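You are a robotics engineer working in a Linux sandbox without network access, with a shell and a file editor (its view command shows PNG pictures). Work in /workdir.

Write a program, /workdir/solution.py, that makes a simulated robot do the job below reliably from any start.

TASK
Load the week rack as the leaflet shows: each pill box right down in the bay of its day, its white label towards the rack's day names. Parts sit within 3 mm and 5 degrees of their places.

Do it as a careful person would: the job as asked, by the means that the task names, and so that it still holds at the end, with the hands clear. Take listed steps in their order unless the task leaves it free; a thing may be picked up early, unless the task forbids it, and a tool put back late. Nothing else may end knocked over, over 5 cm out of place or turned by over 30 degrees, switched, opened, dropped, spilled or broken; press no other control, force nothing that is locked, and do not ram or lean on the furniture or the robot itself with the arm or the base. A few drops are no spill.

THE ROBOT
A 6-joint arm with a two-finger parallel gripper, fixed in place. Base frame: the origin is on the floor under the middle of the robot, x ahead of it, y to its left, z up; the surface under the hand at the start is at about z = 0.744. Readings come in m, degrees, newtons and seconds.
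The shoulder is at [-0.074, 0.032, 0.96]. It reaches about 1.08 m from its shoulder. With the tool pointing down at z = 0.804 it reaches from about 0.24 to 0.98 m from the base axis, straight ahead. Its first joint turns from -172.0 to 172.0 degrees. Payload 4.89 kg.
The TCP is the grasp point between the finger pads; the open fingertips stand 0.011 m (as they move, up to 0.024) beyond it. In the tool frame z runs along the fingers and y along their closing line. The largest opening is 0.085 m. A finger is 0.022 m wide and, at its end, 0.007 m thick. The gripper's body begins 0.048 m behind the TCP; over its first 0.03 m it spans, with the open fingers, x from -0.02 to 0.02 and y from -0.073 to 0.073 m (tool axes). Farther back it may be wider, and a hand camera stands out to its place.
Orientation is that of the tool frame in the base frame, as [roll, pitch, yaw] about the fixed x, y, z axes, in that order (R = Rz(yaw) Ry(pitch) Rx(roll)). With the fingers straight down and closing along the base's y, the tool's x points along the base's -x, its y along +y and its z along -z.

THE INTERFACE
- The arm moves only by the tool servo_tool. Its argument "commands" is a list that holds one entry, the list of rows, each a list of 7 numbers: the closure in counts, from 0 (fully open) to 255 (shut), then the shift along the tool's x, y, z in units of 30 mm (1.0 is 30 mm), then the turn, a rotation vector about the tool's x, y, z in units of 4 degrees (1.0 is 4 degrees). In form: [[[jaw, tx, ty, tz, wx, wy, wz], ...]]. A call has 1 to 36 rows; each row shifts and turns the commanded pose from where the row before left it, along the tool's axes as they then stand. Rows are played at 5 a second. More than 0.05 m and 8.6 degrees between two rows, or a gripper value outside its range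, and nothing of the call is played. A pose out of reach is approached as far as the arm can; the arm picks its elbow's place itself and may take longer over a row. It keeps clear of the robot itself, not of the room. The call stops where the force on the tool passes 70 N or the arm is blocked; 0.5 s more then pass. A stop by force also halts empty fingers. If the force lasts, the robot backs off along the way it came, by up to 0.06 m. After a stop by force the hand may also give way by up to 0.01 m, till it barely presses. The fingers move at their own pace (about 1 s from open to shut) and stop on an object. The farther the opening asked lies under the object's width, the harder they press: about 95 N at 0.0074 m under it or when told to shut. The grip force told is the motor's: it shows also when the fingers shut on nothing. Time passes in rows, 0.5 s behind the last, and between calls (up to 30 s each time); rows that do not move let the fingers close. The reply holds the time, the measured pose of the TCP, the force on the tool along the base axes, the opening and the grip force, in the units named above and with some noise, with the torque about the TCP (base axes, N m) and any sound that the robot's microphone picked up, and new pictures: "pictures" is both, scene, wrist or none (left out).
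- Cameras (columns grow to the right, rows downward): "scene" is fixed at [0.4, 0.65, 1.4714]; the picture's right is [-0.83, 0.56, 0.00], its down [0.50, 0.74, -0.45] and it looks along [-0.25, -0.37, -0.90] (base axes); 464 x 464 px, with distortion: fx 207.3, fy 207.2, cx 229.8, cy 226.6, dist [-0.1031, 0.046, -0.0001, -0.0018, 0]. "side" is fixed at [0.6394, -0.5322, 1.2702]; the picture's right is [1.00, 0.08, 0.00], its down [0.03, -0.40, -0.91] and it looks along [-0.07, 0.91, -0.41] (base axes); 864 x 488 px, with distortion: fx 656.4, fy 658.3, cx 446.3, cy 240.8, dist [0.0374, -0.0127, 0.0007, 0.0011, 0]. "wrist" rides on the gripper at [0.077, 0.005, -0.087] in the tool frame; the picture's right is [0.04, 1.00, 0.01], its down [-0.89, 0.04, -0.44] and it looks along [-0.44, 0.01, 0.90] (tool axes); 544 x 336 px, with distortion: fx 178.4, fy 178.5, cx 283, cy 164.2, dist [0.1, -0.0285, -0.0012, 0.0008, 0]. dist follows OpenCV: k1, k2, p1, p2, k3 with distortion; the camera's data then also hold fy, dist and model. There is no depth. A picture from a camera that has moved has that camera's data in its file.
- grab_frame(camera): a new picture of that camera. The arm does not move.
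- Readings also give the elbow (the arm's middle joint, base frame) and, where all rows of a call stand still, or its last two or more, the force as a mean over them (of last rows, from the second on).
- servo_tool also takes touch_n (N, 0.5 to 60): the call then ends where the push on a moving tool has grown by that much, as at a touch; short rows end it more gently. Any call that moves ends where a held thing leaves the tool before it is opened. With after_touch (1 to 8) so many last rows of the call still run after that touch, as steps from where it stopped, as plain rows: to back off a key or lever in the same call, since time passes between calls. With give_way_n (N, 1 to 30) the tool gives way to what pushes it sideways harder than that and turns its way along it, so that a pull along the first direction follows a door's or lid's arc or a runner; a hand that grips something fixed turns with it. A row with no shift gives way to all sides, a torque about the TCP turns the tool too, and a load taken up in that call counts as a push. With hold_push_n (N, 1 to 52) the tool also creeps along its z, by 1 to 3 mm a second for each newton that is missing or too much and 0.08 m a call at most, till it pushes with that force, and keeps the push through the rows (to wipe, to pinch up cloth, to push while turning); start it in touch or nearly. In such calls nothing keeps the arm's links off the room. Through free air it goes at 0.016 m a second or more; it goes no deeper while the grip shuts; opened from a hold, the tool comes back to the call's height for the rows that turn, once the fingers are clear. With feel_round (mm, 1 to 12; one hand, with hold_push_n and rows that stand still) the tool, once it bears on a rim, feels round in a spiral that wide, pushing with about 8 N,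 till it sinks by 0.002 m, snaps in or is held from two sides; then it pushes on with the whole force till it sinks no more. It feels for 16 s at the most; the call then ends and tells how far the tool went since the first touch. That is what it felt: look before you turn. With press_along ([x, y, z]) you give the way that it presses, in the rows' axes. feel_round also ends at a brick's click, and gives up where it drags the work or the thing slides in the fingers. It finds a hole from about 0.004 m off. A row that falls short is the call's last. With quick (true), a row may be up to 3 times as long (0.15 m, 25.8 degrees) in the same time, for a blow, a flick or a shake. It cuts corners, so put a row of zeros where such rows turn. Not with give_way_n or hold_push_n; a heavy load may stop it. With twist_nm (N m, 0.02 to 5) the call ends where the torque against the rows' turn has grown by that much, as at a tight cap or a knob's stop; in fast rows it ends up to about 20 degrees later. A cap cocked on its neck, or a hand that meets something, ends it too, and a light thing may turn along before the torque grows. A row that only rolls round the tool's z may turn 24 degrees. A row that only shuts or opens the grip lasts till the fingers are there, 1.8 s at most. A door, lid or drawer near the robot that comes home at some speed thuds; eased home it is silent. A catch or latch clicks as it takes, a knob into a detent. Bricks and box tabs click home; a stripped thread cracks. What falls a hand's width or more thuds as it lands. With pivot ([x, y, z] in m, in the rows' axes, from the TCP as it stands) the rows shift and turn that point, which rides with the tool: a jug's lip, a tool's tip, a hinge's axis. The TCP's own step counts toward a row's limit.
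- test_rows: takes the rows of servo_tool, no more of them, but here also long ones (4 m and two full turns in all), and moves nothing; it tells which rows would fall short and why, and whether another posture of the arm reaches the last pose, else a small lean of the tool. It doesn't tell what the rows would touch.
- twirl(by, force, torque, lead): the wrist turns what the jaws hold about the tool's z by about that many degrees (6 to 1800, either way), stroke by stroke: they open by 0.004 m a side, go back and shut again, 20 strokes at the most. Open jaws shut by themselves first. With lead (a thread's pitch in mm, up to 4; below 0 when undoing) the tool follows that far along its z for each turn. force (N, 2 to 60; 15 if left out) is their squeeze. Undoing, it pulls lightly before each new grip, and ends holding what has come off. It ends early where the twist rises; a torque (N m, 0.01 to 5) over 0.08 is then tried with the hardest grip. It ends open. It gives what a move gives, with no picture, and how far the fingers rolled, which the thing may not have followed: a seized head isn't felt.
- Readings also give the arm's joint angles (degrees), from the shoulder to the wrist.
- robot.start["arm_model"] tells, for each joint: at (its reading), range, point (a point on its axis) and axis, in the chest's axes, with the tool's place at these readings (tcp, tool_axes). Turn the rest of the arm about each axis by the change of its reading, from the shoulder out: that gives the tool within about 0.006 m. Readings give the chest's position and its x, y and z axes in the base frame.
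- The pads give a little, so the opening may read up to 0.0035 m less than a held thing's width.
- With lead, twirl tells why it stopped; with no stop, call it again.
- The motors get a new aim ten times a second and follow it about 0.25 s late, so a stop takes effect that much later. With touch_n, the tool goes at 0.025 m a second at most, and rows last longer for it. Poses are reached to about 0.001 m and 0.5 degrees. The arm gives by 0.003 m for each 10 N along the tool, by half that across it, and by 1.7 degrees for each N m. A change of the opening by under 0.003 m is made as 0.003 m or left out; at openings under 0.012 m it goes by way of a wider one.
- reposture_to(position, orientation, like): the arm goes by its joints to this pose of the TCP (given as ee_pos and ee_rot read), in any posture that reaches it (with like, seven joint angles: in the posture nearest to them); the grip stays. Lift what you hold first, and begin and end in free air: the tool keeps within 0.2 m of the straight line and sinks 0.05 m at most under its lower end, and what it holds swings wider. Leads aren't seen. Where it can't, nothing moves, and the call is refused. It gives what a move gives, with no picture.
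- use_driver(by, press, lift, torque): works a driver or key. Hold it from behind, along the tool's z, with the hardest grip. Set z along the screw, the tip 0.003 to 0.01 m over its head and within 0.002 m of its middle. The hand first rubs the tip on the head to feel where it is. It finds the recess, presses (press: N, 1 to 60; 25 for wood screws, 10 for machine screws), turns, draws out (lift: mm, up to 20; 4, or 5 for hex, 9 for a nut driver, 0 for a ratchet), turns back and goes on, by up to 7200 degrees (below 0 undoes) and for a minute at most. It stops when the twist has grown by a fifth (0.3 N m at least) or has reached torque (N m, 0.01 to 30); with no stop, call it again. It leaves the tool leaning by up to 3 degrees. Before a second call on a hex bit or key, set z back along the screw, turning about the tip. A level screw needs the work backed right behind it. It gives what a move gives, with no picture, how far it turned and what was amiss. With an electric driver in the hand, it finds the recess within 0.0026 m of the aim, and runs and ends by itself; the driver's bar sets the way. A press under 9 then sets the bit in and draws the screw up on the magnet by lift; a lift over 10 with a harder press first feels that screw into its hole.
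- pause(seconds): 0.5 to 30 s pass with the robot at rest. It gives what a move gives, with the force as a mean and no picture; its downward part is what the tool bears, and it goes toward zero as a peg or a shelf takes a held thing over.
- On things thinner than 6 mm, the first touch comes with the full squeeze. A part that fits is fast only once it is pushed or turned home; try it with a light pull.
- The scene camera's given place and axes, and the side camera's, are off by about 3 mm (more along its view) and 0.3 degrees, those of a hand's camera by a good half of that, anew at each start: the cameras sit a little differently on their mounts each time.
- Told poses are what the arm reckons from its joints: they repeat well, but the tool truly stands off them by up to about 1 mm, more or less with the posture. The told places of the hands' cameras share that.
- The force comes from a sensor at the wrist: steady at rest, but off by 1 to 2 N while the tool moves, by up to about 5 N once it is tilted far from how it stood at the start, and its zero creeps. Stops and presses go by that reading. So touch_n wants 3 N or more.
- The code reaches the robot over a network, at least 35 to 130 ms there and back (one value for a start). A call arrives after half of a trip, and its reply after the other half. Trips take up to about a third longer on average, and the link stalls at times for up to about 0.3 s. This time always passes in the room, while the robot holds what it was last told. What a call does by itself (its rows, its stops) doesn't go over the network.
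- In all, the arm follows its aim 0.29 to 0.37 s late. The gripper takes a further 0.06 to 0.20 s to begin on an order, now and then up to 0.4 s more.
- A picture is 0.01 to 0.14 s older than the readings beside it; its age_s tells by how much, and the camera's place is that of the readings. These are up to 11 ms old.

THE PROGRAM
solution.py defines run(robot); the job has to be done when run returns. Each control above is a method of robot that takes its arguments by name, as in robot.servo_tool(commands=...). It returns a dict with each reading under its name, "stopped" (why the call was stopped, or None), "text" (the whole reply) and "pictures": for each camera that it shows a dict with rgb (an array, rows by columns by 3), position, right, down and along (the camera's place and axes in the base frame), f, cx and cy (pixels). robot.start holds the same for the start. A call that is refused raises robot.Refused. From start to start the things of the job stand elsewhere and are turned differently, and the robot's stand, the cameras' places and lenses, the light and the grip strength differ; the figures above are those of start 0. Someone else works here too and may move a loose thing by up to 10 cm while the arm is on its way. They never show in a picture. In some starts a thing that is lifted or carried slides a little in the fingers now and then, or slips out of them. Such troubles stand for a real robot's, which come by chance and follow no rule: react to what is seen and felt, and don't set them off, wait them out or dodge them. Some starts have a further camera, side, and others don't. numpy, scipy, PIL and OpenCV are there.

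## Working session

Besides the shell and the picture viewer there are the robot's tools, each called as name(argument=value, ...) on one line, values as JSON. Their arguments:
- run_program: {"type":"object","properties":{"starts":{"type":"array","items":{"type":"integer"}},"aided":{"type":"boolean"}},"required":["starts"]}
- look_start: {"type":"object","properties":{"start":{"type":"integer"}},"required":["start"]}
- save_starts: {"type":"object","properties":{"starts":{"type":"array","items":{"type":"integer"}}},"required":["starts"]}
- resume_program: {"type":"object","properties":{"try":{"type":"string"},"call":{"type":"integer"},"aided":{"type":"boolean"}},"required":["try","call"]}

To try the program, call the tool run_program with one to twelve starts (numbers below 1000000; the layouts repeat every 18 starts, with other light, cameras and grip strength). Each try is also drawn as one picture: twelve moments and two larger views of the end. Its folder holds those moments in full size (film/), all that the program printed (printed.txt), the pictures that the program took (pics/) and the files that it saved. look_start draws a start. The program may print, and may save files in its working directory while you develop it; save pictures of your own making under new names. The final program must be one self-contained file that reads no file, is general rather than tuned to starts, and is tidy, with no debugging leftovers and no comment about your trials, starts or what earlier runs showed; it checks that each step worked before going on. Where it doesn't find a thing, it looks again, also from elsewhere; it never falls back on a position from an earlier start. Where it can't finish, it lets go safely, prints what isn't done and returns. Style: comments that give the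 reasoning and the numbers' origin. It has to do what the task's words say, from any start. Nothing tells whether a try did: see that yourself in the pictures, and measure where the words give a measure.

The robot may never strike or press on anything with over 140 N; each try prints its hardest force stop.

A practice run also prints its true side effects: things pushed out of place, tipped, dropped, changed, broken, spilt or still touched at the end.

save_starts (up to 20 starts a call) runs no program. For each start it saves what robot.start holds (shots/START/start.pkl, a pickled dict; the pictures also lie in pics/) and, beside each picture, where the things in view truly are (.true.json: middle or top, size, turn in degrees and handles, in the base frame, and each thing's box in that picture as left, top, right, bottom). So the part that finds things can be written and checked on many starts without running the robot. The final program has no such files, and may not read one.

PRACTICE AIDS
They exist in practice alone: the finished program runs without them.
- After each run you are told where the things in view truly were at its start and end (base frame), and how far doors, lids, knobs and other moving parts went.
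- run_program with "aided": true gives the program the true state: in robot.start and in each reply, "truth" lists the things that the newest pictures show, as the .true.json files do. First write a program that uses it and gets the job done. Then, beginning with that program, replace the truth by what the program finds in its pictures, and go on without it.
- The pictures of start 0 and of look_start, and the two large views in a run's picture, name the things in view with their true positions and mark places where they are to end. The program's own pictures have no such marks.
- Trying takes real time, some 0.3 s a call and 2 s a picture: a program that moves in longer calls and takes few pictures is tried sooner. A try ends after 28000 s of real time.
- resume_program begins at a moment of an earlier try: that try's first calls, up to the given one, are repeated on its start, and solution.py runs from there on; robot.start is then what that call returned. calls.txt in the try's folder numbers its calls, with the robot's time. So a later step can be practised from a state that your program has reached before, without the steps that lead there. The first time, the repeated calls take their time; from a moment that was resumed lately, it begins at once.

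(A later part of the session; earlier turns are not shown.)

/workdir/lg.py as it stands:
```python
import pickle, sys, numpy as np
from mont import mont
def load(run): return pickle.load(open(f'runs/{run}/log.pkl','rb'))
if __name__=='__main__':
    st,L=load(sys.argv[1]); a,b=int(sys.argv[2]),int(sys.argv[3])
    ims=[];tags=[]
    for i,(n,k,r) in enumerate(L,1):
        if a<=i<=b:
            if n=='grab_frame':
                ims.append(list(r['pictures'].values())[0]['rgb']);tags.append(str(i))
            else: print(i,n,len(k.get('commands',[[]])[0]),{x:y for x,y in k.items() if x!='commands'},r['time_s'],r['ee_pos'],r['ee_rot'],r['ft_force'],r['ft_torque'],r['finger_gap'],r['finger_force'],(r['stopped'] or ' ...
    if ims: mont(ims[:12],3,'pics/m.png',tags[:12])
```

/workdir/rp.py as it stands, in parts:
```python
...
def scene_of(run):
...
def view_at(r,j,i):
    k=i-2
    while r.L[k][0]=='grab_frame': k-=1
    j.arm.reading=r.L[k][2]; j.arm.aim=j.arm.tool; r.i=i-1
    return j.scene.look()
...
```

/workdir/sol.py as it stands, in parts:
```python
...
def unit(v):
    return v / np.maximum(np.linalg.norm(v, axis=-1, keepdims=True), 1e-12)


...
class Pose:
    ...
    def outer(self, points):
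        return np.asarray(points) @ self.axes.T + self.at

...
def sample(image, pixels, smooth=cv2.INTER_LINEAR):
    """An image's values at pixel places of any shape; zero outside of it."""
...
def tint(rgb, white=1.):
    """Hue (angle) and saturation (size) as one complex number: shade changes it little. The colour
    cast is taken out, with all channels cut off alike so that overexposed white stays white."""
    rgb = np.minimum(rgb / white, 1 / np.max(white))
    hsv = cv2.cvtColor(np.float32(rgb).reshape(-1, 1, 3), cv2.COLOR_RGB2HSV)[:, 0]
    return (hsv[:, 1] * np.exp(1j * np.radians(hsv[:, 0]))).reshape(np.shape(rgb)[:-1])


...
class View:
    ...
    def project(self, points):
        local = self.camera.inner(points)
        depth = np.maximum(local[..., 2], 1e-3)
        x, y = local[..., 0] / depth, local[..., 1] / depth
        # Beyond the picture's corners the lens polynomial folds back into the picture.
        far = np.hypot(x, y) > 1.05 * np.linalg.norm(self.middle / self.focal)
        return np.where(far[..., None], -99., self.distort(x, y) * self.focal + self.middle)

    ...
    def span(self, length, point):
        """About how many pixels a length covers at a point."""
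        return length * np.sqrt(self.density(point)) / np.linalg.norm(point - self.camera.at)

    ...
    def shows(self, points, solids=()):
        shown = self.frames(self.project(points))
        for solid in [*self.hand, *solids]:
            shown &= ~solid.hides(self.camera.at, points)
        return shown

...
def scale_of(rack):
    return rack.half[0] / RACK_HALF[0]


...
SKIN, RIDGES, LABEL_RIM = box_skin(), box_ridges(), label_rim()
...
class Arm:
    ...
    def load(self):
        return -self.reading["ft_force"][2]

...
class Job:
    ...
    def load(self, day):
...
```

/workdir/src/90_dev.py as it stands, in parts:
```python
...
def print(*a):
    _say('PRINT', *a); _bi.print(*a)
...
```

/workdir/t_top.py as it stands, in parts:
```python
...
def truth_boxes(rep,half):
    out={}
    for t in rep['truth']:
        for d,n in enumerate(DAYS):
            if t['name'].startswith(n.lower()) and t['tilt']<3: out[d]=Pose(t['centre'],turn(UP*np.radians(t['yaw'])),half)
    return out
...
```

```bash
cd /workdir && cp mont.py montrun.py && cat > mont.py <<'EOF'
import numpy as np, cv2
from PIL import Image
def mont(ims, cols, path, tags=None):
    h=max(i.shape[0] for i in ims); w=max(i.shape[1] for i in ims)
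    rows=-(-len(ims)//cols)
    M=np.zeros((rows*h,cols*w,3),np.uint8)
    for k,im in enumerate(ims):
        im=np.ascontiguousarray(im if im.dtype==np.uint8 else np.uint8(np.clip(im,0,1)*255)).copy()
        if tags: cv2.putText(im,str(tags[k]),(4,16),0,.55,(255,255,255),3); cv2.putText(im,str(tags[k]),(4,16),0,.55,(0,0,0),1)
        M[k//cols*h:k//cols*h+im.shape[0],k%cols*w:k%cols*w+im.shape[1]]=im
    Image.fromarray(M).save(path)
EOF
cat off.py; grep -v "bear_down\|choose_\|pressing" runs/023_start123/dev.txt | cut -c1-220 | head -150
```

```text
"""rebuild calibration and views from an unlogged run's pictures"""
import json,glob,cv2,pickle,numpy as np
from sol import *
from rp import classes_rgb
def pic(run,k):
    d=json.load(open(f'runs/{run}/pics/{k:03d}_wrist.json')); d['rgb']=cv2.imread(f'runs/{run}/pics/{k:03d}_wrist.png')[:,:,::-1]; return d
class Off:
    def __init__(s,run,start):
        s.run=run; st=pickle.load(open(f'shots/{start}/start.pkl','rb'))
        tool=Pose(st['ee_pos'],Rotation.from_euler('xyz',st['ee_rot'],True).as_matrix())
        s.c2t=View(pic(run,0)).told.inverse()@tool
        ks=[int(f.split('/')[-1][:3]) for f in sorted(glob.glob(f'runs/{run}/pics/*_wrist.png'))]
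        s.mount=np.zeros(6); s.pal=None
        ov=s.view(ks[2]); vs=[s.view(k) for k in ks[3:8]]
        g=rack_guesses(ov,ROUGH_TABLE_Z+.032)[0]
        r=max((fit_rack(vs[:1],x,(.011,.007,.004,.002)) for x in rack_guesses(vs[0],g.at[2]+g.half[2])),key=lambda f:f[1])[0]
        s.rack,sh,s.mount=fit_rack(vs,r,(.009,.005,.003,.002),mount=np.zeros(6)); s.pal=read_palette(ov,vs[1:],s.rack); s.vs=vs
    def view(s,k,gap=.085):
        d=pic(s.run,k); s.tool=View(d).told@s.c2t
        v=View(d,[s.tool@x for x in hand_solids(gap) if x.at[2]>-.07]); v.remount(s.mount)
        if s.pal: v.classes=s.pal.classify(v.rgb)
        return v
if __name__=='__main__':
    np.set_printoptions(precision=2,suppress=True)
    o=Off('022_start123',123); print(o.pal.white,o.pal.colours[:3],o.pal.colours[7]); t=tint(o.pal.colours,o.pal.white); print(np.degrees(np.angle(t)),abs(t))
    ims=[]
    for k in (101,121,140):
        v=o.view(k,.049); ims.append(np.vstack([np.uint8(v.rgb*255)[130:260,200:340],classes_rgb(v,0)[130:260,200:340]]))
        c=np.median(v.rgb[180:192,242:252].reshape(-1,3),0); t=tint(c,o.pal.white); print(c,np.degrees(np.angle(t)),abs(t))
    cv2.imwrite('pics/m.png',cv2.resize(np.hstack(ims)[:,:,::-1],None,fx=3,fy=3,interpolation=cv2.INTER_NEAREST))
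[15] calibrate -> True (6, (<508.1 516.8 760.9|0.0 0.0 -53.0>, 0.9794, [-0.0004  0.0003 -0.0026 -0.0036  0.0007  0.0008]))
[21] find_leaflet -> (<761.5 720.6 870.0|-20.0 0.0 -43.7>) 
[21] spot 0 -> () (12, Found(<750.6 358.6 773.8|0.0 0.0 136.3> ov0.88 ed0.91 lb0.90))
[21] spot 1 -> () (12, Found(<666.2 278.9 774.7|0.0 0.0 -94.6> ov0.73 ed0.92 lb1.00))
[21] spot 2 -> () (12, Found(<345.6 666.2 770.4|0.0 0.0 175.5> ov0.79 ed0.73 lb0.95))
[21] spot 3 -> () (12, Found(<261.4 704.6 773.6|0.0 0.0 -109.8> ov0.90 ed0.97 lb0.90))
[21] spot 4 -> () (12, Found(<373.3 731.6 770.9|0.0 0.0 178.9> ov0.88 ed0.83 lb0.50))
[21] spot 5 -> () (12, Found(<693.5 392.5 774.3|0.0 0.0 163.9> ov0.88 ed0.73 lb0.50))
[21] spot 6 -> () (12, Found(<344.3 929.0 772.7|0.0 0.0 -123.7> ov0.89 ed0.85 lb0.50))
[23] refit 1 -> True (1, Found(<660.6 279.7 779.2|0.0 0.0 -93.5> ov0.84 ed0.93 lb0.90))
[23] refit 5 -> True (1, Found(<687.2 392.5 777.9|0.0 0.0 163.1> ov0.99 ed1.00 lb1.00))
[23] refit 0 -> True (1, Found(<743.8 358.8 778.2|0.0 0.0 137.2> ov0.97 ed1.00 lb1.00))
[29] measure_held 0 -> None ((1, Found(<462.8 596.4 859.9|0.5 -0.3 -53.0> ov0.96 ed1.00 lb1.00)), <-0.3 -0.0 22.9|-179.6 0.2 0.0>)
[29] check_rack -> True (1, (<508.5 516.2 760.9|0.0 0.0 -53.0>, 0.9942, []))
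[32] measure_held 0 -> None ((4, Found(<463.6 595.8 812.3|-0.0 -0.1 -52.9> ov0.97 ed0.89 lb1.00)), <-0.3 -0.0 22.5|-179.6 0.2 0.0>)
[32] check_rack -> True (1, (<508.5 516.3 761.3|0.0 0.0 -53.0>, 0.9706, []))
[35] measure_held 0 -> None ((4, Found(<464.0 597.1 798.8|0.2 -0.0 -53.0> ov0.97 ed0.97 lb1.00)), <-0.3 -0.0 23.0|-179.6 0.2 0.0>)
[36] STOP {'touch_n': 20.0} stopped in row 10: touch [0.4643, 0.5968, 0.8056] [-0.2, -1.0, 4.5] 0.0483 41.5 []
[36] enter_bay 0 -> True <-0.5 0.1 -0.6|0.1 -0.2 -0.0>
[40] check_rack -> True (1, (<508.6 516.0 760.9|0.0 0.0 -53.0>, 0.9805, []))
[40] refit 2 -> False (13, Found(<338.1 665.4 771.7|0.0 0.0 179.9> ov0.31 ed0.72 lb0.60))
[40] spot 2 -> ([0.3096 0.6826 0.777 ]) (12, Found(<327.3 680.0 776.8|0.0 0.0 127.5> ov0.46 ed0.48 lb0.20))
[40] refit 4 -> False (13, Found(<366.8 731.4 772.0|0.0 0.0 177.2> ov0.90 ed1.00 lb0.00))
[40] spot 4 -> ([0.3659 0.7309 0.777 ]) (24, Found(<369.5 728.0 776.1|0.0 0.0 179.0> ov0.89 ed1.00 lb0.00))
[40] refit 0 -> True (1, Found(<464.3 596.5 782.6|0.0 -0.0 -53.1> ov0.97 ed0.90 lb1.00))
[43] STOP {'touch_n': 20.0} stopped in row 16: touch [0.464, 0.5966, 0.837] [-0.1, -0.8, 1.8] 0.0 52.6 []
[46] press 0 -> True 
[48] refit 5 -> False (13, Found(<686.4 396.4 777.5|0.0 0.0 167.9> ov0.98 ed0.88 lb0.00))
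[48] spot 5 -> ([0.6862 0.3974 0.777 ]) (12, Found(<686.7 397.9 775.9|0.0 0.0 167.6> ov0.97 ed0.88 lb0.00))
[48] refit 1 -> True (1, Found(<661.2 281.6 779.5|0.0 0.0 -94.6> ov0.84 ed1.00 lb1.00))
[54] measure_held 1 -> None ((1, Found(<482.2 571.5 859.3|0.6 -0.1 -53.4> ov0.98 ed0.92 lb1.00)), <0.8 -0.1 24.5|-179.7 0.2 0.4>)
[54] check_rack -> True (1, (<508.4 516.3 760.8|0.0 0.0 -53.0>, 1.0000, []))
[57] measure_held 1 -> None ((4, Found(<482.4 571.8 812.2|0.1 -0.1 -53.3> ov0.98 ed0.96 lb1.00)), <0.8 -0.1 24.3|-179.7 0.2 0.4>)
[57] check_rack -> True (1, (<508.4 516.3 761.3|0.0 0.0 -53.0>, 0.9712, []))
[60] measure_held 1 -> None ((4, Found(<482.3 573.0 798.0|0.4 -0.4 -52.9> ov0.98 ed0.92 lb1.00)), <0.8 -0.1 24.1|-179.7 0.2 0.4>)
[61] STOP {'touch_n': 20.0} stopped in row 10: touch [0.482, 0.5734, 0.8075] [-1.2, -1.3, 5.1] 0.0483 40.0 []
[61] enter_bay 1 -> True <-0.3 0.5 0.2|0.2 -0.3 0.0>
[65] check_rack -> True (1, (<508.5 516.3 760.9|0.0 0.0 -53.0>, 0.9571, []))
[65] refit 2 -> False (13, Found(<327.6 675.3 763.3|0.0 0.0 174.2> ov0.48 ed0.70 lb0.00))
[65] spot 2 -> ([0.3159 0.6747 0.777 ]) (12, Found(<333.3 669.3 774.8|0.0 0.0 149.9> ov0.54 ed0.70 lb0.00))
[65] refit 4 -> False (13, Found(<368.5 729.4 775.4|0.0 0.0 178.8> ov0.92 ed1.00 lb0.00))
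[65] spot 4 -> ([0.366  0.7291 0.777 ]) (24, Found(<368.0 730.1 774.8|0.0 0.0 178.5> ov0.91 ed1.00 lb0.00))
[65] refit 1 -> True (1, Found(<482.3 573.0 782.7|0.0 -0.0 -52.4> ov0.96 ed0.94 lb1.00))
[68] STOP {'touch_n': 20.0} stopped in row 17: touch [0.4828, 0.5725, 0.8371] [-0.4, -0.5, 1.3] 0.0 56.5 []
[71] press 1 -> True 
[73] check_rack -> False (2, (<508.5 516.3 760.9|0.0 0.0 -53.0>, 0.0000, None))
[73] refit 3 -> True (1, Found(<262.8 700.0 778.5|0.0 0.0 -110.3> ov0.97 ed0.86 lb1.00))
[73] refit 4 -> True (13, Found(<374.9 724.3 778.8|0.0 0.0 178.7> ov0.89 ed0.95 lb0.90))
[73] refit 2 -> True (13, Found(<349.1 657.6 777.9|0.0 0.0 177.9> ov0.80 ed0.62 lb0.80))
[79] PRINT Wednesday's box: it does not show in the fingers as expected
[81] STOP {'touch_n': 5.0} stopped in row 25: touch [0.3299, 0.4737, 0.7965] [0.1, -0.3, 1.2] 0.0483 39.1 []
[85] check_rack -> True (1, (<509.5 517.4 760.8|0.0 0.0 -53.0>, 0.8316, []))
[85] spot 2 -> () (73, Found(<329.4 472.4 777.1|0.0 0.0 -104.2> ov0.82 ed0.97 lb0.95))
[87] check_rack -> True (1, (<509.7 517.2 761.4|0.0 0.0 -53.0>, 0.9854, []))
[87] refit 2 -> True (1, Found(<329.7 472.5 775.4|0.0 0.0 -105.1> ov0.96 ed1.00 lb1.00))
[93] measure_held 2 -> None ((61, Found(<501.4 549.7 858.0|1.0 -0.2 -53.5> ov0.53 ed0.74 lb1.00)), <-1.2 -0.2 25.4|-179.1 -0.0 0.3>)
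[93] check_rack -> True (1, (<508.0 516.5 760.8|0.0 0.0 -53.0>, 0.9695, []))
[96] PRINT Wednesday's box: it does not show in the fingers as expected
[98] STOP {'touch_n': 5.0} stopped in row 24: touch [0.3323, 0.4725, 0.7996] [0.0, 0.1, 0.9] 0.0483 38.7 []
[102] check_rack -> True (1, (<509.9 517.6 759.7|0.0 0.0 -53.0>, 0.8571, []))
[102] spot 2 -> () (76, Found(<331.8 472.5 775.9|0.0 0.0 -104.9> ov0.80 ed0.96 lb0.90))
[104] check_rack -> True (1, (<509.3 517.4 761.4|0.0 0.0 -52.9>, 0.9856, []))
[104] refit 2 -> True (1, Found(<332.0 472.7 774.8|0.0 0.0 -104.9> ov0.95 ed1.00 lb1.00))
[110] measure_held 2 -> None ((61, Found(<499.7 552.1 858.7|1.0 0.7 -52.8> ov0.72 ed0.87 lb1.00)), <-2.2 -0.4 25.6|-179.0 -0.6 0.1>)
[110] check_rack -> True (1, (<508.0 516.5 761.1|0.0 0.0 -53.0>, 0.9538, []))
[113] measure_held 2 -> None ((64, Found(<501.2 546.1 814.4|-0.3 -0.9 -53.9> ov0.57 ed0.70 lb1.00)), <0.1 -0.1 23.5|-179.2 0.3 0.7>)
[113] check_rack -> True (1, (<508.4 516.4 761.3|0.0 0.0 -53.1>, 0.9789, []))
[116] PRINT Wednesday's box: it does not show in the fingers as expected
[118] STOP {'touch_n': 5.0} stopped in row 5: touch [0.3323, 0.4747, 0.8712] [-0.1, -0.3, -0.6] 0.0483 38.9 []
[122] check_rack -> True (5, (<335.2 443.4 760.4|0.0 0.0 -93.6>, 0.8325, []))
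[122] spot 2 -> ([0.3502 0.477  0.777 ]) (76, Found(<350.7 484.9 778.1|0.0 0.0 -174.2> ov0.82 ed0.71 lb0.00))
[126] locate6 2 Found(<332.3 474.1 807.9|0.2 15.8 -82.3> ov0.83 ed0.59 lb0.72)
[128] locate6 3 Found(<340.4 475.6 815.0|19.2 21.4 -82.6> ov0.69 ed0.35 lb0.48)
[130] locate6 4 Found(<336.4 468.5 808.5|7.5 2.8 -82.6> ov0.71 ed0.41 lb0.72)
[132] locate6 5 Found(<337.2 477.2 810.1|9.1 24.4 -86.8> ov0.66 ed0.33 lb0.54)
[135] locate6 6 Found(<336.4 468.8 810.9|-88.6 -4.2 98.1> ov0.65 ed0.29 lb0.65)
[135] inspect 2 -> False (150, None)
[137] check_rack -> True (1, (<334.9 443.9 758.8|0.0 0.0 -93.7>, 0.7203, []))
[137] spot 2 -> ([0.335  0.4759 0.777 ]) (12, Found(<330.2 474.0 780.7|0.0 0.0 -85.2> ov0.97 ed0.56 lb0.50))
[139] check_rack -> True (1, (<337.2 443.2 759.0|0.0 0.0 -93.8>, 0.8345, []))
[139] spot 2 -> ([0.3646 0.4613 0.777 ]) (12, Found(<348.3 464.7 781.6|0.0 0.0 -80.3> ov0.76 ed0.70 lb0.35))
[141] check_rack -> False (2, (<337.2 443.2 759.0|0.0 0.0 -93.8>, 0.0000, None))
[141] spot 2 -> () (0, None)
[144] check_rack -> False (3, (<8.3 1299.2 757.9|0.0 0.0 102.8>, 0.3796, []))
[144] spot 2 -> () (0, None)
[147] check_rack -> False (3, (<1171.4 -555.9 757.1|0.0 0.0 127.5>, 0.2710, []))
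[147] spot 2 -> () (0, None)
[149] check_rack -> True (1, (<334.2 442.7 760.9|0.0 0.0 -93.8>, 0.7372, []))
[149] spot 2 -> ([0.2689 0.4307 0.777 ]) (12, Found(<279.9 438.6 766.5|0.0 0.0 -107.8> ov0.66 ed0.50 lb0.54))
[151] inspect 2 -> False (0, None)
[151] PRINT Wednesday's box is nowhere to be seen
[153] check_rack -> False (2, (<334.2 442.7 760.9|0.0 0.0 -93.8>, 0.0000, None))
[153] spot 2 -> () (0, None)
[153] refit 4 -> False (13, Found(<375.5 724.3 778.9|0.0 0.0 179.7> ov0.42 ed0.92 lb0.00))
[153] spot 4 -> ([0.3891 0.7119 0.777 ]) (12, Found(<392.4 717.0 773.5|0.0 0.0 116.5> ov0.62 ed0.70 lb0.00))
[153] refit 3 -> True (1, Found(<263.9 700.2 779.2|0.0 0.0 -108.9> ov0.81 ed0.96 lb1.00))
[159] measure_held 3 -> None ((61, Found(<347.0 441.7 859.6|0.5 -0.9 -93.9> ov0.68 ed0.81 lb0.90)), <-0.2 0.1 24.4|-179.6 1.0 0.1>)
[159] check_rack -> True (1, (<335.3 443.5 761.6|0.0 0.0 -93.7>, 0.8015, []))
[161] STOP {'touch_n': 5.0} stopped in row 8: touch [0.3491, 0.4425, 0.8547] [0.1, 0.0, 0.3] 0.0489 38.9 []
[161] enter_bay 3 -> False <-0.5 0.8 46.7|0.1 -0.0 -0.2>
[163] measure_held 3 -> None ((61, Found(<347.9 441.9 859.9|0.1 0.2 -93.6> ov0.67 ed0.82 lb0.89)), <-0.4 0.1 24.4|-179.5 0.8 0.3>)
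[163] check_rack -> True (1, (<335.0 443.6 761.1|0.0 0.0 -93.7>, 0.8456, []))
[165] STOP {'touch_n': 5.0} stopped in row 8: touch [0.3489, 0.4414, 0.8546] [0.4, 0.0, -0.5] 0.0489 38.5 []
[165] enter_bay 3 -> False <0.5 0.8 47.2|0.1 0.2 0.1>
[167] measure_held 3 -> None ((61, Found(<347.9 442.9 859.8|-0.5 -0.1 -94.3> ov0.67 ed0.85 lb1.00)), <-0.6 0.0 24.5|-179.5 0.7 0.4>)
[167] check_rack -> True (1, (<335.2 443.6 761.1|0.0 0.0 -93.7>, 0.8175, []))
[169] STOP {'touch_n': 5.0} stopped in row 8: touch [0.3483, 0.4424, 0.8546] [0.3, 0.2, 0.8] 0.0483 38.9 []
[169] enter_bay 3 -> False <-0.5 -0.0 47.1|-0.0 -0.3 -0.1>
[171] measure_held 3 -> None ((61, Found(<348.6 441.9 859.1|0.3 -0.6 -93.0> ov0.68 ed0.86 lb0.94)), <-0.7 0.4 25.1|-179.4 1.6 -0.3>)
[171] check_rack -> True (1, (<334.9 443.7 761.1|0.0 0.0 -93.7>, 0.8134, []))
[173] STOP {'touch_n': 5.0} stopped in row 8: touch [0.3496, 0.4414, 0.8547] [0.5, 0.2, 0.8] 0.0483 38.4 []
[173] enter_bay 3 -> False <-0.0 1.2 46.6|0.0 -0.0 0.1>
[175] measure_held 3 -> None ((61, Found(<347.8 441.9 860.0|-0.1 0.6 -94.0> ov0.67 ed0.82 lb0.94)), <-0.4 0.2 24.6|-179.4 1.0 0.3>)
[175] check_rack -> True (1, (<334.7 443.6 761.0|0.0 0.0 -93.7>, 0.8116, []))
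[177] STOP {'touch_n': 5.0} stopped in row 8: touch [0.3486, 0.4416, 0.8549] [0.6, 0.2, -0.5] 0.0483 38.4 []
[177] enter_bay 3 -> False <0.3 0.6 47.3|-0.2 0.1 0.1>
[179] measure_held 3 -> None ((61, Found(<347.4 442.5 859.9|0.0 0.4 -94.3> ov0.66 ed0.83 lb0.94)), <-0.0 0.2 24.0|-179.6 0.6 0.4>)
[179] check_rack -> True (1, (<335.0 443.5 761.2|0.0 0.0 -93.6>, 0.8029, []))
[181] STOP {'touch_n': 5.0} stopped in row 8: touch [0.3492, 0.4425, 0.8545] [0.3, 0.2, 1.0] 0.0483 38.4 []
[181] enter_bay 3 -> False <-0.1 1.0 47.3|-0.1 -0.1 -0.2>
[183] measure_held 3 -> None ((61, Found(<347.7 443.1 858.3|0.2 -1.0 -92.1> ov0.68 ed0.83 lb0.95)), <-0.8 -0.0 25.1|-179.4 1.6 -0.8>)
[183] check_rack -> True (1, (<335.0 444.0 760.9|0.0 0.0 -93.6>, 0.8106, []))
[185] STOP {'touch_n': 5.0} stopped in row 8: touch [0.3485, 0.4421, 0.8548] [-0.2, 0.4, 0.5] 0.0483 38.4 []
[185] enter_bay 3 -> False <-0.5 0.6 46.9|0.1 0.1 -0.2>
[187] measure_held 3 -> None ((61, Found(<348.6 442.4 859.7|-0.1 0.6 -94.5> ov0.67 ed0.86 lb0.94)), <-0.7 0.2 24.9|-179.5 1.1 -0.1>)
[187] check_rack -> True (1, (<335.2 443.7 761.3|0.0 0.0 -93.7>, 0.8286, []))
[189] STOP {'touch_n': 5.0} stopped in row 8: touch [0.3489, 0.4417, 0.8544] [0.1, -0.1, 0.7] 0.0483 38.4 []
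[189] enter_bay 3 -> False <0.1 0.6 46.3|0.2 -0.2 0.4>
[189] PRINT Thursday's box: it could not be put where it was to go
[191] STOP {'touch_n': 5.0} stopped in row 23: touch [0.4926, 0.3392, 0.7985] [0.2, 0.0, 0.5] 0.0483 38.8 []
[195] check_rack -> True (1, (<333.9 444.4 760.3|0.0 0.0 -93.7>, 0.8281, []))
[195] spot 3 -> () (12, Found(<492.0 339.9 773.4|0.0 0.0 178.7> ov0.80 ed0.92 lb1.00))
[197] check_rack -> False (2, (<334.1 443.9 761.0|0.0 0.0 -93.7>, 0.7419, []))
[197] spot 2 -> ([0.3709 0.4195 0.777 ]) (12, Found(<360.0 427.8 770.8|0.0 0.0 -144.5> ov0.46 ed0.64 lb0.00))
[197] refit 5 -> False (13, Found(<691.5 393.4 779.0|0.0 0.0 -17.7> ov0.69 ed1.00 lb0.00))
[197] spot 5 -> ([0.6775 0.394  0.777 ]) (12, Found(<692.6 393.6 778.3|0.0 0.0 -17.6> ov0.69 ed1.00 lb0.00))
[197] refit 3 -> True (1, Found(<492.8 339.4 774.0|0.0 0.0 -179.8> ov0.91 ed1.00 lb1.00))
[203] measure_held 3 -> None ((61, Found(<346.8 443.6 858.0|0.7 -1.5 -93.0> ov0.68 ed0.85 lb0.90)), <-0.7 0.0 25.2|-179.5 1.5 -1.0>)
[203] check_rack -> True (1, (<335.4 443.6 761.2|0.0 0.0 -93.7>, 0.8182, []))
[205] STOP {'touch_n': 5.0} stopped in row 8: touch [0.349, 0.4427, 0.8552] [0.1, 0.5, -0.1] 0.0483 39.0 []
[205] enter_bay 3 -> False <-1.4 0.4 46.9|-0.1 -0.0 0.2>
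[207] measure_held 3 -> None ((61, Found(<348.3 442.0 859.4|0.0 1.0 -94.9> ov0.67 ed0.86 lb1.00)), <-0.7 0.0 25.0|-179.5 0.9 -0.1>)
[207] check_rack -> True (1, (<335.2 443.7 761.2|0.0 0.0 -93.6>, 0.8000, []))
[209] STOP {'touch_n': 5.0} stopped in row 8: touch [0.3486, 0.4421, 0.8547] [0.1, 0.1, 0.4] 0.0483 39.1 []
[209] enter_bay 3 -> False <-0.2 0.5 46.6|0.2 -0.2 -0.1>
[211] measure_held 3 -> None ((61, Found(<347.7 442.2 859.7|-0.3 0.3 -94.3> ov0.67 ed0.86 lb1.00)), <-0.6 0.2 25.0|-179.5 0.6 0.4>)
[211] check_rack -> True (1, (<335.0 443.6 761.4|0.0 0.0 -93.7>, 0.7883, []))
[213] STOP {'touch_n': 5.0} stopped in row 8: touch [0.3495, 0.4422, 0.8549] [-0.3, 0.2, 0.8] 0.0483 39.1 []
[213] enter_bay 3 -> False <-0.4 1.3 46.6|0.2 0.1 -0.1>
[215] measure_held 3 -> None ((61, Found(<347.7 442.1 860.1|0.4 -0.3 -92.9> ov0.68 ed0.86 lb0.94)), <-0.5 -0.1 24.8|-179.3 1.0 -0.0>)
```

```bash
cd /workdir && python3 off.py
```

```text
[1.1  1.04 0.86] [[0.98 0.33 0.31]
 [0.99 0.66 0.29]
 [1.   0.97 0.29]] [0.98 0.73 0.44]
[  -4.46   32.28   60.29  103.01 -142.81  -95.5   -41.79   30.75  128.89] [0.64 0.62 0.63 0.61 0.68 0.53 0.37 0.43 0.17]
[0.84 0.61 0.09] 44.395054 0.86230826
[0.85 0.61 0.07] 44.402542 0.8929913
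[0.8  0.58 0.07] 44.442642 0.89375985
```

View /workdir/pics/m.png

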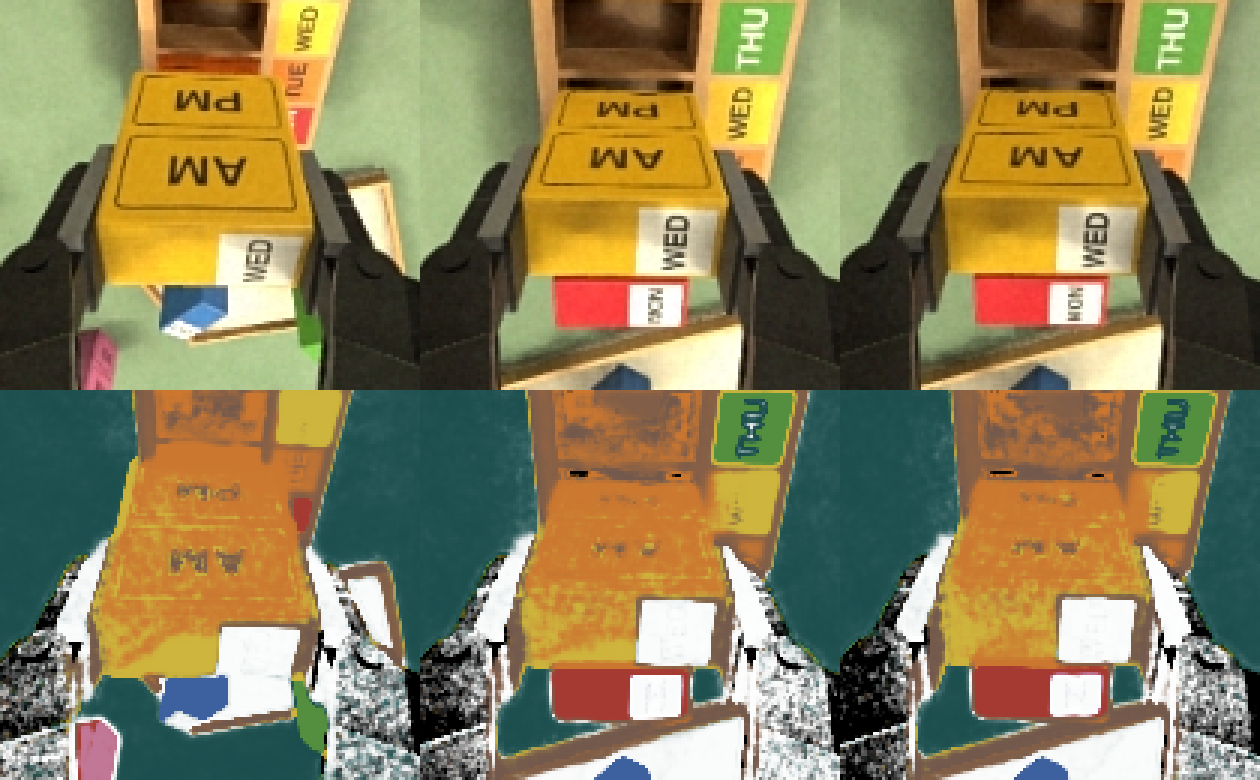

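```bash
cd /workdir && cat t_cls.py; cat t_reg.py; cat rp.py; ls runs/*/log.pkl | wc -l; ls shots | wc -l; nproc; df -h . | tail -1
```

```text
from rp import *
from mont import mont
import sys
np.set_printoptions(precision=2,suppress=True)
A=[];B=[];C={}
for a in sys.argv[1:]:
    run,i=a.split(':')
    if run not in C:
        C[run]=scene_of(run); p=C[run][1].scene.palette;t=tint(p.colours/p.white); print(run,np.degrees(np.angle(t)),abs(t),p.colours.max(1))
    r,j=C[run]; p=j.scene.palette
    v=view_at(r,j,int(i)); A.append(np.uint8(v.rgb*255)); B.append(classes_rgb(v,p))
mont(A+B,len(A),'pics/m.png',sys.argv[1:]*2)
"""fit from the truth, right way and turned by 180 degrees, for the box nearest the hand in each close picture"""
from rp import *
from t_top import truth_boxes
import sys,glob
from multiprocessing import Pool
def work(run):
    try: r,j=scene_of(run)
    except Exception as e: return []
    s=j.scene; out=[]
    for i,(n,k,rep) in enumerate(r.L,1):
        if n!='grab_frame' or i>260: continue
        tb=truth_boxes(rep,s.box_half); k=r.L[i-2][2]
        if not tb or 'ee_pos' not in k: continue
        d=min(tb,key=lambda d:np.linalg.norm(tb[d].at-k['ee_pos'])); b=tb[d]
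        if np.linalg.norm(b.at-k['ee_pos'])>.085: continue
        v=view_at(r,j,i); sg=[Sighting(v,d,s.rack,None,[s.rack]+[x for e,x in tb.items() if e!=d and x.distance(b.at)<.1])]
        ways=freedoms(np.diag([.004,.004,.001]),[UP*.1])
        f,g=fit_box(sg,b,ways),fit_box(sg,b.moved(0,UP*np.pi),ways)
        out.append((run,i,d,k['finger_force']>3,f[1:],g[1:],f.sure(),g.sure(),np.linalg.norm(f.pose.at-b.at)))
    return out
if __name__=='__main__':
    runs=[r[5:] for r in sorted(sum((glob.glob(f'runs/{a}_*') for a in sys.argv[1:]),[]))]
    R=sum(Pool(2).map(work,runs,1),[])
    F=np.array([x[4] for x in R]); G=np.array([x[5] for x in R])
    print(len(R),'not sure',sum(not x[6] for x in R),'turned sure',sum(x[7] for x in R),'turned better',(G[:,:2].sum(1)>F[:,:2].sum(1)).sum(),'mean',F.mean(0).round(3),'p1',np.percentile(F,1,0).round(2),'err',np.percentile([x[8] for x in R],[50,99]).round(4))
    for x in [x for x in R if not x[6] or x[7]][:30]: print(x[0],x[1],x[2],'held' if x[3] else '',np.round(x[4],2),np.round(x[5],2))
"""replay helpers: rebuild the scene's calibration from a logged run (with that run's own code)"""
import sol, numpy as np, pickle, os, types
from sol import *
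from lg import load
class Replay:
    class Refused(Exception): pass
    def __init__(s, run): s.start, s.L = load(run); s.i=0
    def __getattr__(s,n):
        def f(**k):
            m,_,r=s.L[s.i]; assert m==n,(s.i,m,n); s.i+=1; return r
        return f
def scene_of(run):
    r=Replay(run); c=f'runs/{run}/calib.pkl'
    if not os.path.exists(c):
        m=types.ModuleType('old'); exec(open(f'runs/{run}/solution.py').read().split('# ---- development')[0],m.__dict__)
        s=m.Job(r).scene; s.survey(); P=lambda p:(p.at,p.axes,p.half); t=dict(s.table.__dict__); t['leaflet']=[P(x) for x in t['leaflet']]; del t['points']
        pickle.dump((P(s.rack),s.mount,s.palette.white,s.palette.colours,t,{d:P(b) for d,b in s.boxes.items()}),open(c,'wb'))
    rack,mount,white,colours,t,boxes=pickle.load(open(c,'rb'))
    j=Job(r); s=j.scene; s.rack=Pose(*rack); s.mount=mount; s.palette=Palette(white,colours)
    s.table=Table.__new__(Table); s.table.__dict__.update(t); s.table.leaflet=[Pose(*x) for x in t['leaflet']]; s.table.points=map_points(t['z'])
    s.boxes={d:Pose(*b) for d,b in boxes.items()}
    return r,j
def view_at(r,j,i):
    k=i-2
    while r.L[k][0]=='grab_frame': k-=1
    j.arm.reading=r.L[k][2]; j.arm.aim=j.arm.tool; r.i=i-1
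    return j.scene.look()
def classes_rgb(v,p):
    cols=np.vstack([RAINBOW,[[.45,.35,.3],[.1,.3,.3],[1,1,1],[0,0,0]]])
    return np.uint8(np.einsum('kij,kc->ijc',v.classes,cols).clip(0,1)*255)
83
39
2
/dev/vda        252G  6.1G   76G   8% /
```

```bash
cd /workdir && cat t_top.py | head -30; cat > t_pal.py <<'EOF'
from rp import *
import glob
np.set_printoptions(precision=2,suppress=True,linewidth=200)
seen=set()
for c in sorted(glob.glob('runs/*/calib.pkl')):
    st=c.split('start')[1].split('/')[0]
    if st in seen: continue
    seen.add(st)
    rack,mount,white,col,t,b=pickle.load(open(c,'rb'))
    t=tint(col,white)
    print(c[5:18].ljust(13),white,np.round(np.degrees(np.angle(t[:8]))).astype(int),col[:8].max(1))
EOF
python3 t_pal.py
```

```text
from rp import *
import sys,glob,collections
np.set_printoptions(precision=2,suppress=True)
def truth_boxes(rep,half):
    out={}
    for t in rep['truth']:
        for d,n in enumerate(DAYS):
            if t['name'].startswith(n.lower()) and t['tilt']<3: out[d]=Pose(t['centre'],turn(UP*np.radians(t['yaw'])),half)
    return out
if __name__=='__main__':
  tot=bad=0
  for run in sorted(glob.glob('runs/012_*')):
    r,j=scene_of(run[5:]); s=j.scene; B=[]
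    for i,(n,k,rep) in enumerate(r.L,1):
        if n!='grab_frame': continue
        v=view_at(r,j,i); tb=truth_boxes(rep,s.box_half)
        for d,b in tb.items():
            tiles,normals,_,label=SKIN
            pts=b.outer(tiles*scale_of(s.rack))[((normals@b.axes.T)[:,2]>.5)&~label]
            pts=pts[v.shows(pts,[x for e,x in tb.items() if e!=d])]
            if len(pts)<10 or v.span(.02,b.at)<6 or unit(v.camera.at-b.at)[2]<.4: continue
            sh=np.array([sample(c,v.project(pts)).mean() for c in v.classes]); tot+=1
            if sh[:7].argmax()!=d or sh[d]<.3: bad+=1; B.append((i,d,int(sh.argmax()),round(float(sh[d]),2)))
    print(run,B)
  print(tot,bad)
010_start10/c [1.03 0.98 0.99] [   3   27   53  103 -144  -91  -32   34] [0.63 0.71 0.75 0.53 0.58 0.54 0.71 0.66]
010_start11/c [1.04 0.99 0.97] [   0   27   47  104 -141  -94  -31   30] [0.65 0.78 0.8  0.5  0.57 0.51 0.73 0.69]
010_start12/c [1.05 1.   0.94] [   4   29   52  107 -139  -93  -28   36] [0.79 0.88 0.87 0.58 0.65 0.58 0.81 0.76]
010_start14/c [0.98 1.06 0.96] [  -7   23   46  104 -145  -98  -37   29] [0.71 0.85 0.86 0.61 0.6  0.56 0.7  0.68]
010_start15/c [1.05 1.05 0.9 ] [  12   33   55  107 -135  -90  -28   37] [0.85 0.92 0.91 0.68 0.72 0.61 0.9  0.79]
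010_start16/c [1.   1.02 0.98] [ -10   18   43  103 -146 -101  -41   28] [0.57 0.72 0.73 0.48 0.52 0.52 0.69 0.58]
010_start17/c [1.04 1.03 0.93] [  -2   25   46  104 -143  -94  -31   31] [0.67 0.81 0.84 0.54 0.51 0.49 0.77 0.71]
010_start2/ca [1.04 1.   0.96] [   0   26   48  111 -140  -96  -36   34] [0.67 0.83 0.83 0.51 0.55 0.53 0.75 0.67]
010_start5/ca [1.   1.02 0.98] [  -6   22   46  109 -144  -99  -39   29] [0.6  0.75 0.76 0.51 0.55 0.53 0.67 0.59]
010_start8/ca [1.11 0.97 0.92] [  -1   26   51  100 -142  -93  -32   34] [0.92 0.99 0.98 0.61 0.67 0.62 0.86 0.84]
010_start9/ca [1.04 0.99 0.97] [  -5   23   46  107 -142  -97  -39   29] [0.73 0.9  0.91 0.56 0.64 0.61 0.86 0.78]
012_start18/c [1.11 0.99 0.9 ] [   9   31   52  113 -137  -92  -28   38] [0.62 0.74 0.77 0.47 0.5  0.46 0.76 0.63]
012_start19/c [1.1  1.02 0.89] [   9   30   51  106 -135  -90  -22   37] [0.74 0.9  0.9  0.59 0.63 0.55 0.91 0.8 ]
012_start20/c [1.12 1.02 0.86] [   1   28   50  111 -140  -97  -35   34] [0.87 1.   1.   0.62 0.63 0.57 0.95 0.82]
012_start21/c [1.07 1.04 0.89] [   4   31   53  103 -138  -90  -30   33] [0.92 0.94 0.94 0.66 0.69 0.59 0.87 0.86]
012_start22/c [1.01 1.03 0.96] [  10   32   56  115 -138  -93  -30   40] [0.68 0.84 0.89 0.69 0.72 0.65 0.9  0.81]
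012_start23/c [1.05 0.97 0.98] [  -4   22   45  104 -141  -96  -35   30] [0.54 0.66 0.67 0.4  0.45 0.42 0.59 0.54]
012_start24/c [1.04 1.05 0.91] [   1   26   49  111 -141  -97  -36   34] [0.82 0.97 0.95 0.66 0.71 0.64 0.91 0.75]
012_start26/c [1.01 0.99 1.  ] [   1   27   49  109 -139  -96  -33   33] [0.87 0.98 0.99 0.65 0.78 0.69 0.82 0.81]
012_start27/c [1.09 1.   0.91] [  11   32   53  115 -136  -91  -23   38] [0.76 0.9  0.89 0.56 0.63 0.54 0.89 0.76]
012_start28/c [1.07 1.   0.94] [   7   28   50  108 -140  -94  -30   37] [0.67 0.82 0.87 0.57 0.6  0.57 0.86 0.71]
012_start33/c [1.04 1.04 0.92] [   3   28   53  106 -142  -91  -32   33] [0.72 0.81 0.82 0.58 0.58 0.52 0.77 0.71]
012_start7/ca [1.07 1.02 0.91] [   9   32   59  105 -140  -84  -26   36] [0.76 0.83 0.83 0.6  0.58 0.53 0.82 0.73]
013_start25/c [1.12 1.06 0.83] [  16   35   54  119 -135  -90  -18   42] [0.75 0.9  0.91 0.6  0.59 0.51 0.92 0.71]
013_start29/c [1.11 1.04 0.85] [   7   32   52  106 -138  -91  -26   35] [0.74 0.83 0.84 0.52 0.52 0.46 0.77 0.74]
013_start30/c [1.04 1.   0.96] [  -8   23   50  101 -145  -97  -42   29] [0.77 0.84 0.84 0.59 0.63 0.62 0.8  0.75]
013_start31/c [1.09 1.   0.91] [   0   25   48  109 -141  -96  -36   33] [0.79 0.98 0.99 0.61 0.65 0.59 0.91 0.77]
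013_start32/c [1.11 1.   0.89] [  -5   26   51  106 -142  -98  -39   30] [0.9  0.99 1.   0.62 0.66 0.62 0.9  0.86]
013_start34/c [1.06 1.01 0.93] [   7   30   52  114 -138  -93  -28   37] [0.72 0.85 0.85 0.58 0.65 0.57 0.84 0.7 ]
013_start35/c [1.14 0.96 0.9 ] [  -6   23   53   98 -141  -94  -41   28] [0.91 0.99 1.   0.62 0.65 0.61 0.99 0.95]
013_start36/c [1.04 1.01 0.95] [ -12   19   46   97 -149  -98  -48   27] [0.85 0.95 0.98 0.64 0.67 0.69 0.91 0.85]
013_start37/c [1.07 1.02 0.91] [  12   33   55  113 -135  -89  -25   38] [0.73 0.91 0.94 0.64 0.68 0.61 0.95 0.86]
013_start40/c [1.08 1.01 0.9 ] [ -12   16   41  101 -147 -102  -47   26] [0.59 0.79 0.83 0.51 0.49 0.51 0.79 0.7 ]
014_start41/c [1.01 1.03 0.96] [   0   27   51  110 -141  -95  -34   32] [0.77 0.87 0.87 0.62 0.66 0.6  0.79 0.76]
014_start42/c [1.04 1.03 0.93] [  -7   22   47  104 -146  -97  -41   29] [0.82 0.95 0.95 0.64 0.65 0.62 0.89 0.76]
014_start43/c [1.05 1.02 0.93] [   5   29   53  108 -141  -93  -38   34] [0.83 0.93 0.97 0.71 0.73 0.68 0.97 0.87]
014_start44/c [1.1  1.04 0.86] [  12   32   55  113 -137  -91  -25   38] [0.88 0.94 0.93 0.65 0.68 0.58 0.84 0.83]
014_start45/c [1.   1.04 0.96] [  -8   22   45  102 -146  -98  -36   29] [0.65 0.77 0.81 0.56 0.54 0.53 0.75 0.68]
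014_start46/c [1.01 1.03 0.96] [  -1   22   46  107 -141  -99  -41   29] [0.58 0.75 0.79 0.55 0.58 0.56 0.77 0.63]
014_start47/c [1.07 1.02 0.92] [  -4   24   50  102 -143  -92  -35   30] [0.83 0.95 0.99 0.65 0.64 0.61 0.89 0.89]
014_start48/c [1.08 1.05 0.87] [  11   31   52  112 -136  -93  -24   39] [0.68 0.81 0.8  0.52 0.49 0.43 0.7  0.65]
014_start50/c [1.11 1.01 0.87] [  -2   26   48  107 -142  -97  -35   33] [0.78 0.93 0.94 0.57 0.54 0.5  0.81 0.76]
014_start51/c [1.05 1.   0.95] [ -13   18   47  101 -146 -100  -47   23] [0.84 0.94 0.95 0.62 0.66 0.65 0.92 0.81]
014_start52/c [1.08 1.04 0.88] [   3   27   50  111 -140  -96  -33   34] [0.68 0.82 0.84 0.55 0.53 0.49 0.79 0.68]
014_start53/c [1.06 1.   0.95] [   0   28   50  108 -141  -96  -34   32] [0.81 0.94 0.97 0.62 0.68 0.63 0.91 0.82]
015_start62/c [1.17 0.98 0.85] [   3   30   53  104 -139  -92  -31   33] [0.95 1.   1.   0.6  0.62 0.6  0.88 0.91]
```

```bash
cd /workdir && cat > t_hue.py <<'EOF'
from rp import *
from t_top import truth_boxes
import sys,glob
from multiprocessing import Pool
def work(run):
    try: r,j=scene_of(run)
    except Exception as e: return None
    s=j.scene; C={d:[] for d in range(7)}
    for i,(n,k,rep) in enumerate(r.L,1):
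        if n!='grab_frame' or i>260 or 'truth' not in rep: continue
        tb=truth_boxes(rep,s.box_half)
        if 'ee_pos' not in r.L[i-2][2]: continue
        pal=s.palette; s.palette=None; v=view_at(r,j,i); s.palette=pal
        for d,b in tb.items():
            if v.span(.02,b.at)<12: continue
            tiles,normals,_,label=SKIN
            P=b.outer(tiles*scale_of(s.rack)); N=normals@b.axes.T
            ok=~label&((unit(v.camera.at-P)*N).sum(1)>.35)&v.shows(P,[s.rack]+[x for e,x in tb.items() if e!=d])
            for nn in np.unique(normals,axis=0):
                m=ok&(normals==nn).all(1)
                if m.sum()>=12: C[d].append(np.r_[np.median(sample(v.rgb,v.project(P[m])),0),nn[2]])
    return run,s.palette.white,s.palette.colours,{d:np.array(c) for d,c in C.items()}
if __name__=='__main__':
    runs=[r[5:] for r in sorted(sum((glob.glob(f'runs/{a}_*') for a in sys.argv[1:]),[]))]
    R=[x for x in Pool(2).map(work,runs,1) if x and len(x[3][1])]
    pickle.dump(R,open('hue.pkl','wb'))
    for run,w,col,C in R:
        h=np.degrees(np.angle(tint(col,w)))
        print(run.ljust(12),*[f"| {h[d]:3.0f} "+str(np.percentile(np.degrees(np.angle(tint(C[d][:,:3],w))),[0,50,100]).round().astype(int)) for d in (0,1,2) if len(C[d])],col[2].max().round(2))
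EOF
time python3 t_hue.py 010 012 013 014 015
```

```text
010_start10  |   3 [-6  2 22] |  27 [21 25 49] |  53 [39 46 73] 0.75
010_start11  |   0 [-4  0 17] |  27 [16 24 31] |  47 [40 46 48] 0.8
010_start12  |   4 [2 3 7] |  29 [21 28 29] |  52 [44 49 52] 0.87
010_start14  |  -7 [-11  -5   0] |  23 [17 21 22] |  46 [39 43 47] 0.86
010_start15  |  12 [ 8 10 15] |  33 [26 31 33] |  55 [48 50 56] 0.91
010_start16  | -10 [-15  -9  -2] |  18 [15 18 21] |  43 [37 42 46] 0.73
010_start17  |  -2 [-13  -2   2] |  25 [ 9 22 24] |  46 [42 45 47] 0.84
010_start2   |   0 [-1  1  8] |  26 [22 25 26] |  48 [43 48 51] 0.83
010_start5   |  -6 [-6 -5  8] |  22 [17 20 23] |  46 [40 45 63] 0.76
010_start8   |  -1 [-7 -1  9] |  26 [12 24 26] |  51 [ 39  47 141] 0.98
010_start9   |  -5 [-26  -4   0] |  23 [ 0 20 23] |  46 [40 45 47] 0.91
012_start18  |   9 [ 8 10 12] |  31 [26 29 31] |  52 [47 51 53] 0.77
012_start19  |   9 [ 6  8 12] |  30 [27 29 32] |  51 [ 47  50 116] 0.9
012_start20  |   1 [1 2 8] |  28 [23 26 29] |  50 [44 49 54] 1.0
012_start21  |   4 [-19   4  13] |  31 [19 27 31] |  53 [38 51 65] 0.94
012_start22  |  10 [ 8  9 14] |  32 [28 30 33] |  56 [49 51 56] 0.89
012_start23  |  -4 [-6 -4  1] |  22 [16 21 25] |  45 [39 45 46] 0.67
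012_start24  |   1 [-6  2 16] |  26 [24 27 28] |  49 [44 48 50] 0.95
012_start26  |   1 [-21   2   9] |  27 [12 25 27] |  49 [40 47 53] 0.99
012_start27  |  11 [ 6 12 15] |  32 [23 30 32] |  53 [49 52 53] 0.89
012_start28  |   7 [-1  4 13] |  28 [24 27 29] |  50 [43 49 53] 0.87
012_start33  |   3 [0 3 8] |  28 [21 25 27] |  53 [40 45 52] 0.82
012_start7   |   9 [ 8  9 11] |  32 [26 29 33] |  59 [44 47 62] 0.83
013_start19  |   9 [ 5  7 12] |  29 [ 4 29 32] |  51 [-161   51  114] 0.89
013_start24  |   1 [-1  2  7] |  26 [23 26 28] |  49 [43 47 49] 0.95
013_start25  |  16 [15 17 20] |  35 [32 34 37] |  54 [52 54 55] 0.91
013_start29  |   7 [ 3  7 13] |  32 [24 29 31] |  52 [41 49 52] 0.84
013_start30  |  -8 [-10  -7  -1] |  23 [15 21 23] |  50 [38 44 50] 0.84
013_start31  |   0 [-4  0  9] |  25 [19 23 27] |  48 [41 47 54] 0.99
013_start32  |  -5 [-9  0  4] |  26 [-2 22 27] |  51 [39 45 51] 1.0
013_start34  |   7 [ 1  8 16] |  30 [26 29 32] |  52 [46 50 52] 0.85
013_start35  |  -6 [-26  -7   3] |  23 [ 2 20 26] |  53 [36 45 56] 1.0
013_start36  | -12 [-14 -12  -8] |  19 [14 16 20] |  46 [37 41 47] 0.98
013_start37  |  12 [ 8 11 16] |  33 [28 31 33] |  55 [48 52 55] 0.94
013_start40  | -12 [-17 -14  -8] |  16 [11 14 16] |  41 [38 40 41] 0.83
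014_start41  |  -0 [-2  0  5] |  27 [21 25 28] |  51 [43 48 51] 0.87
014_start42  |  -7 [-10  -7  -3] |  22 [19 21 22] |  47 [38 44 45] 0.95
014_start43  |   5 [2 4 8] |  29 [24 26 31] |  53 [45 47 60] 0.97
014_start44  |  12 [ 2 13 16] |  32 [20 30 34] |  55 [41 51 71] 0.93
014_start45  |  -8 [-10  -7  -3] |  22 [12 19 21] |  45 [41 44 46] 0.81
014_start46  |  -1 [-8 -4  1] |  22 [17 21 24] |  46 [32 45 48] 0.79
014_start47  |  -4 [-6 -3  1] |  24 [18 23 24] |  50 [41 45 51] 0.99
014_start48  |  11 [10 11 15] |  31 [27 30 32] |  52 [45 51 53] 0.8
014_start50  |  -2 [-6 -1  7] |  26 [16 24 26] |  48 [40 45 48] 0.94
014_start51  | -13 [-17 -13   6] |  18 [ 9 16 18] |  47 [30 42 67] 0.95
014_start52  |   3 [-6  4  9] |  27 [23 26 28] |  50 [44 48 50] 0.84
014_start53  |  -0 [-9  0  5] |  28 [12 24 28] |  50 [44 47 51] 0.97
015_start54  |   2 [-1  2 23] |  27 [16 25 28] |  48 [40 48 50] 0.97
015_start55  |   3 [-4  2 28] |  28 [21 26 27] |  49 [-166   48  128] 0.87
015_start56  |   5 [ 5  7 10] |  30 [21 28 30] |  53 [46 50 53] 0.8
015_start57  |   4 [-8  4  9] |  27 [13 26 28] |  49 [40 47 51] 0.82
015_start58  |   4 [-2  3  8] |  27 [19 25 28] |  49 [36 48 52] 0.99
015_start61  |  -4 [-9 -3  7] |  27 [20 23 27] |  54 [41 45 59] 1.0
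015_start62  |   3 [-4  3  8] |  30 [14 26 35] |  53 [40 47 60] 1.0
015_start63  |  12 [-3 11 15] |  33 [23 30 32] |  54 [50 53 55] 0.76
real	0m30.755s
user	0m48.077s
sys	0m2.829s
```

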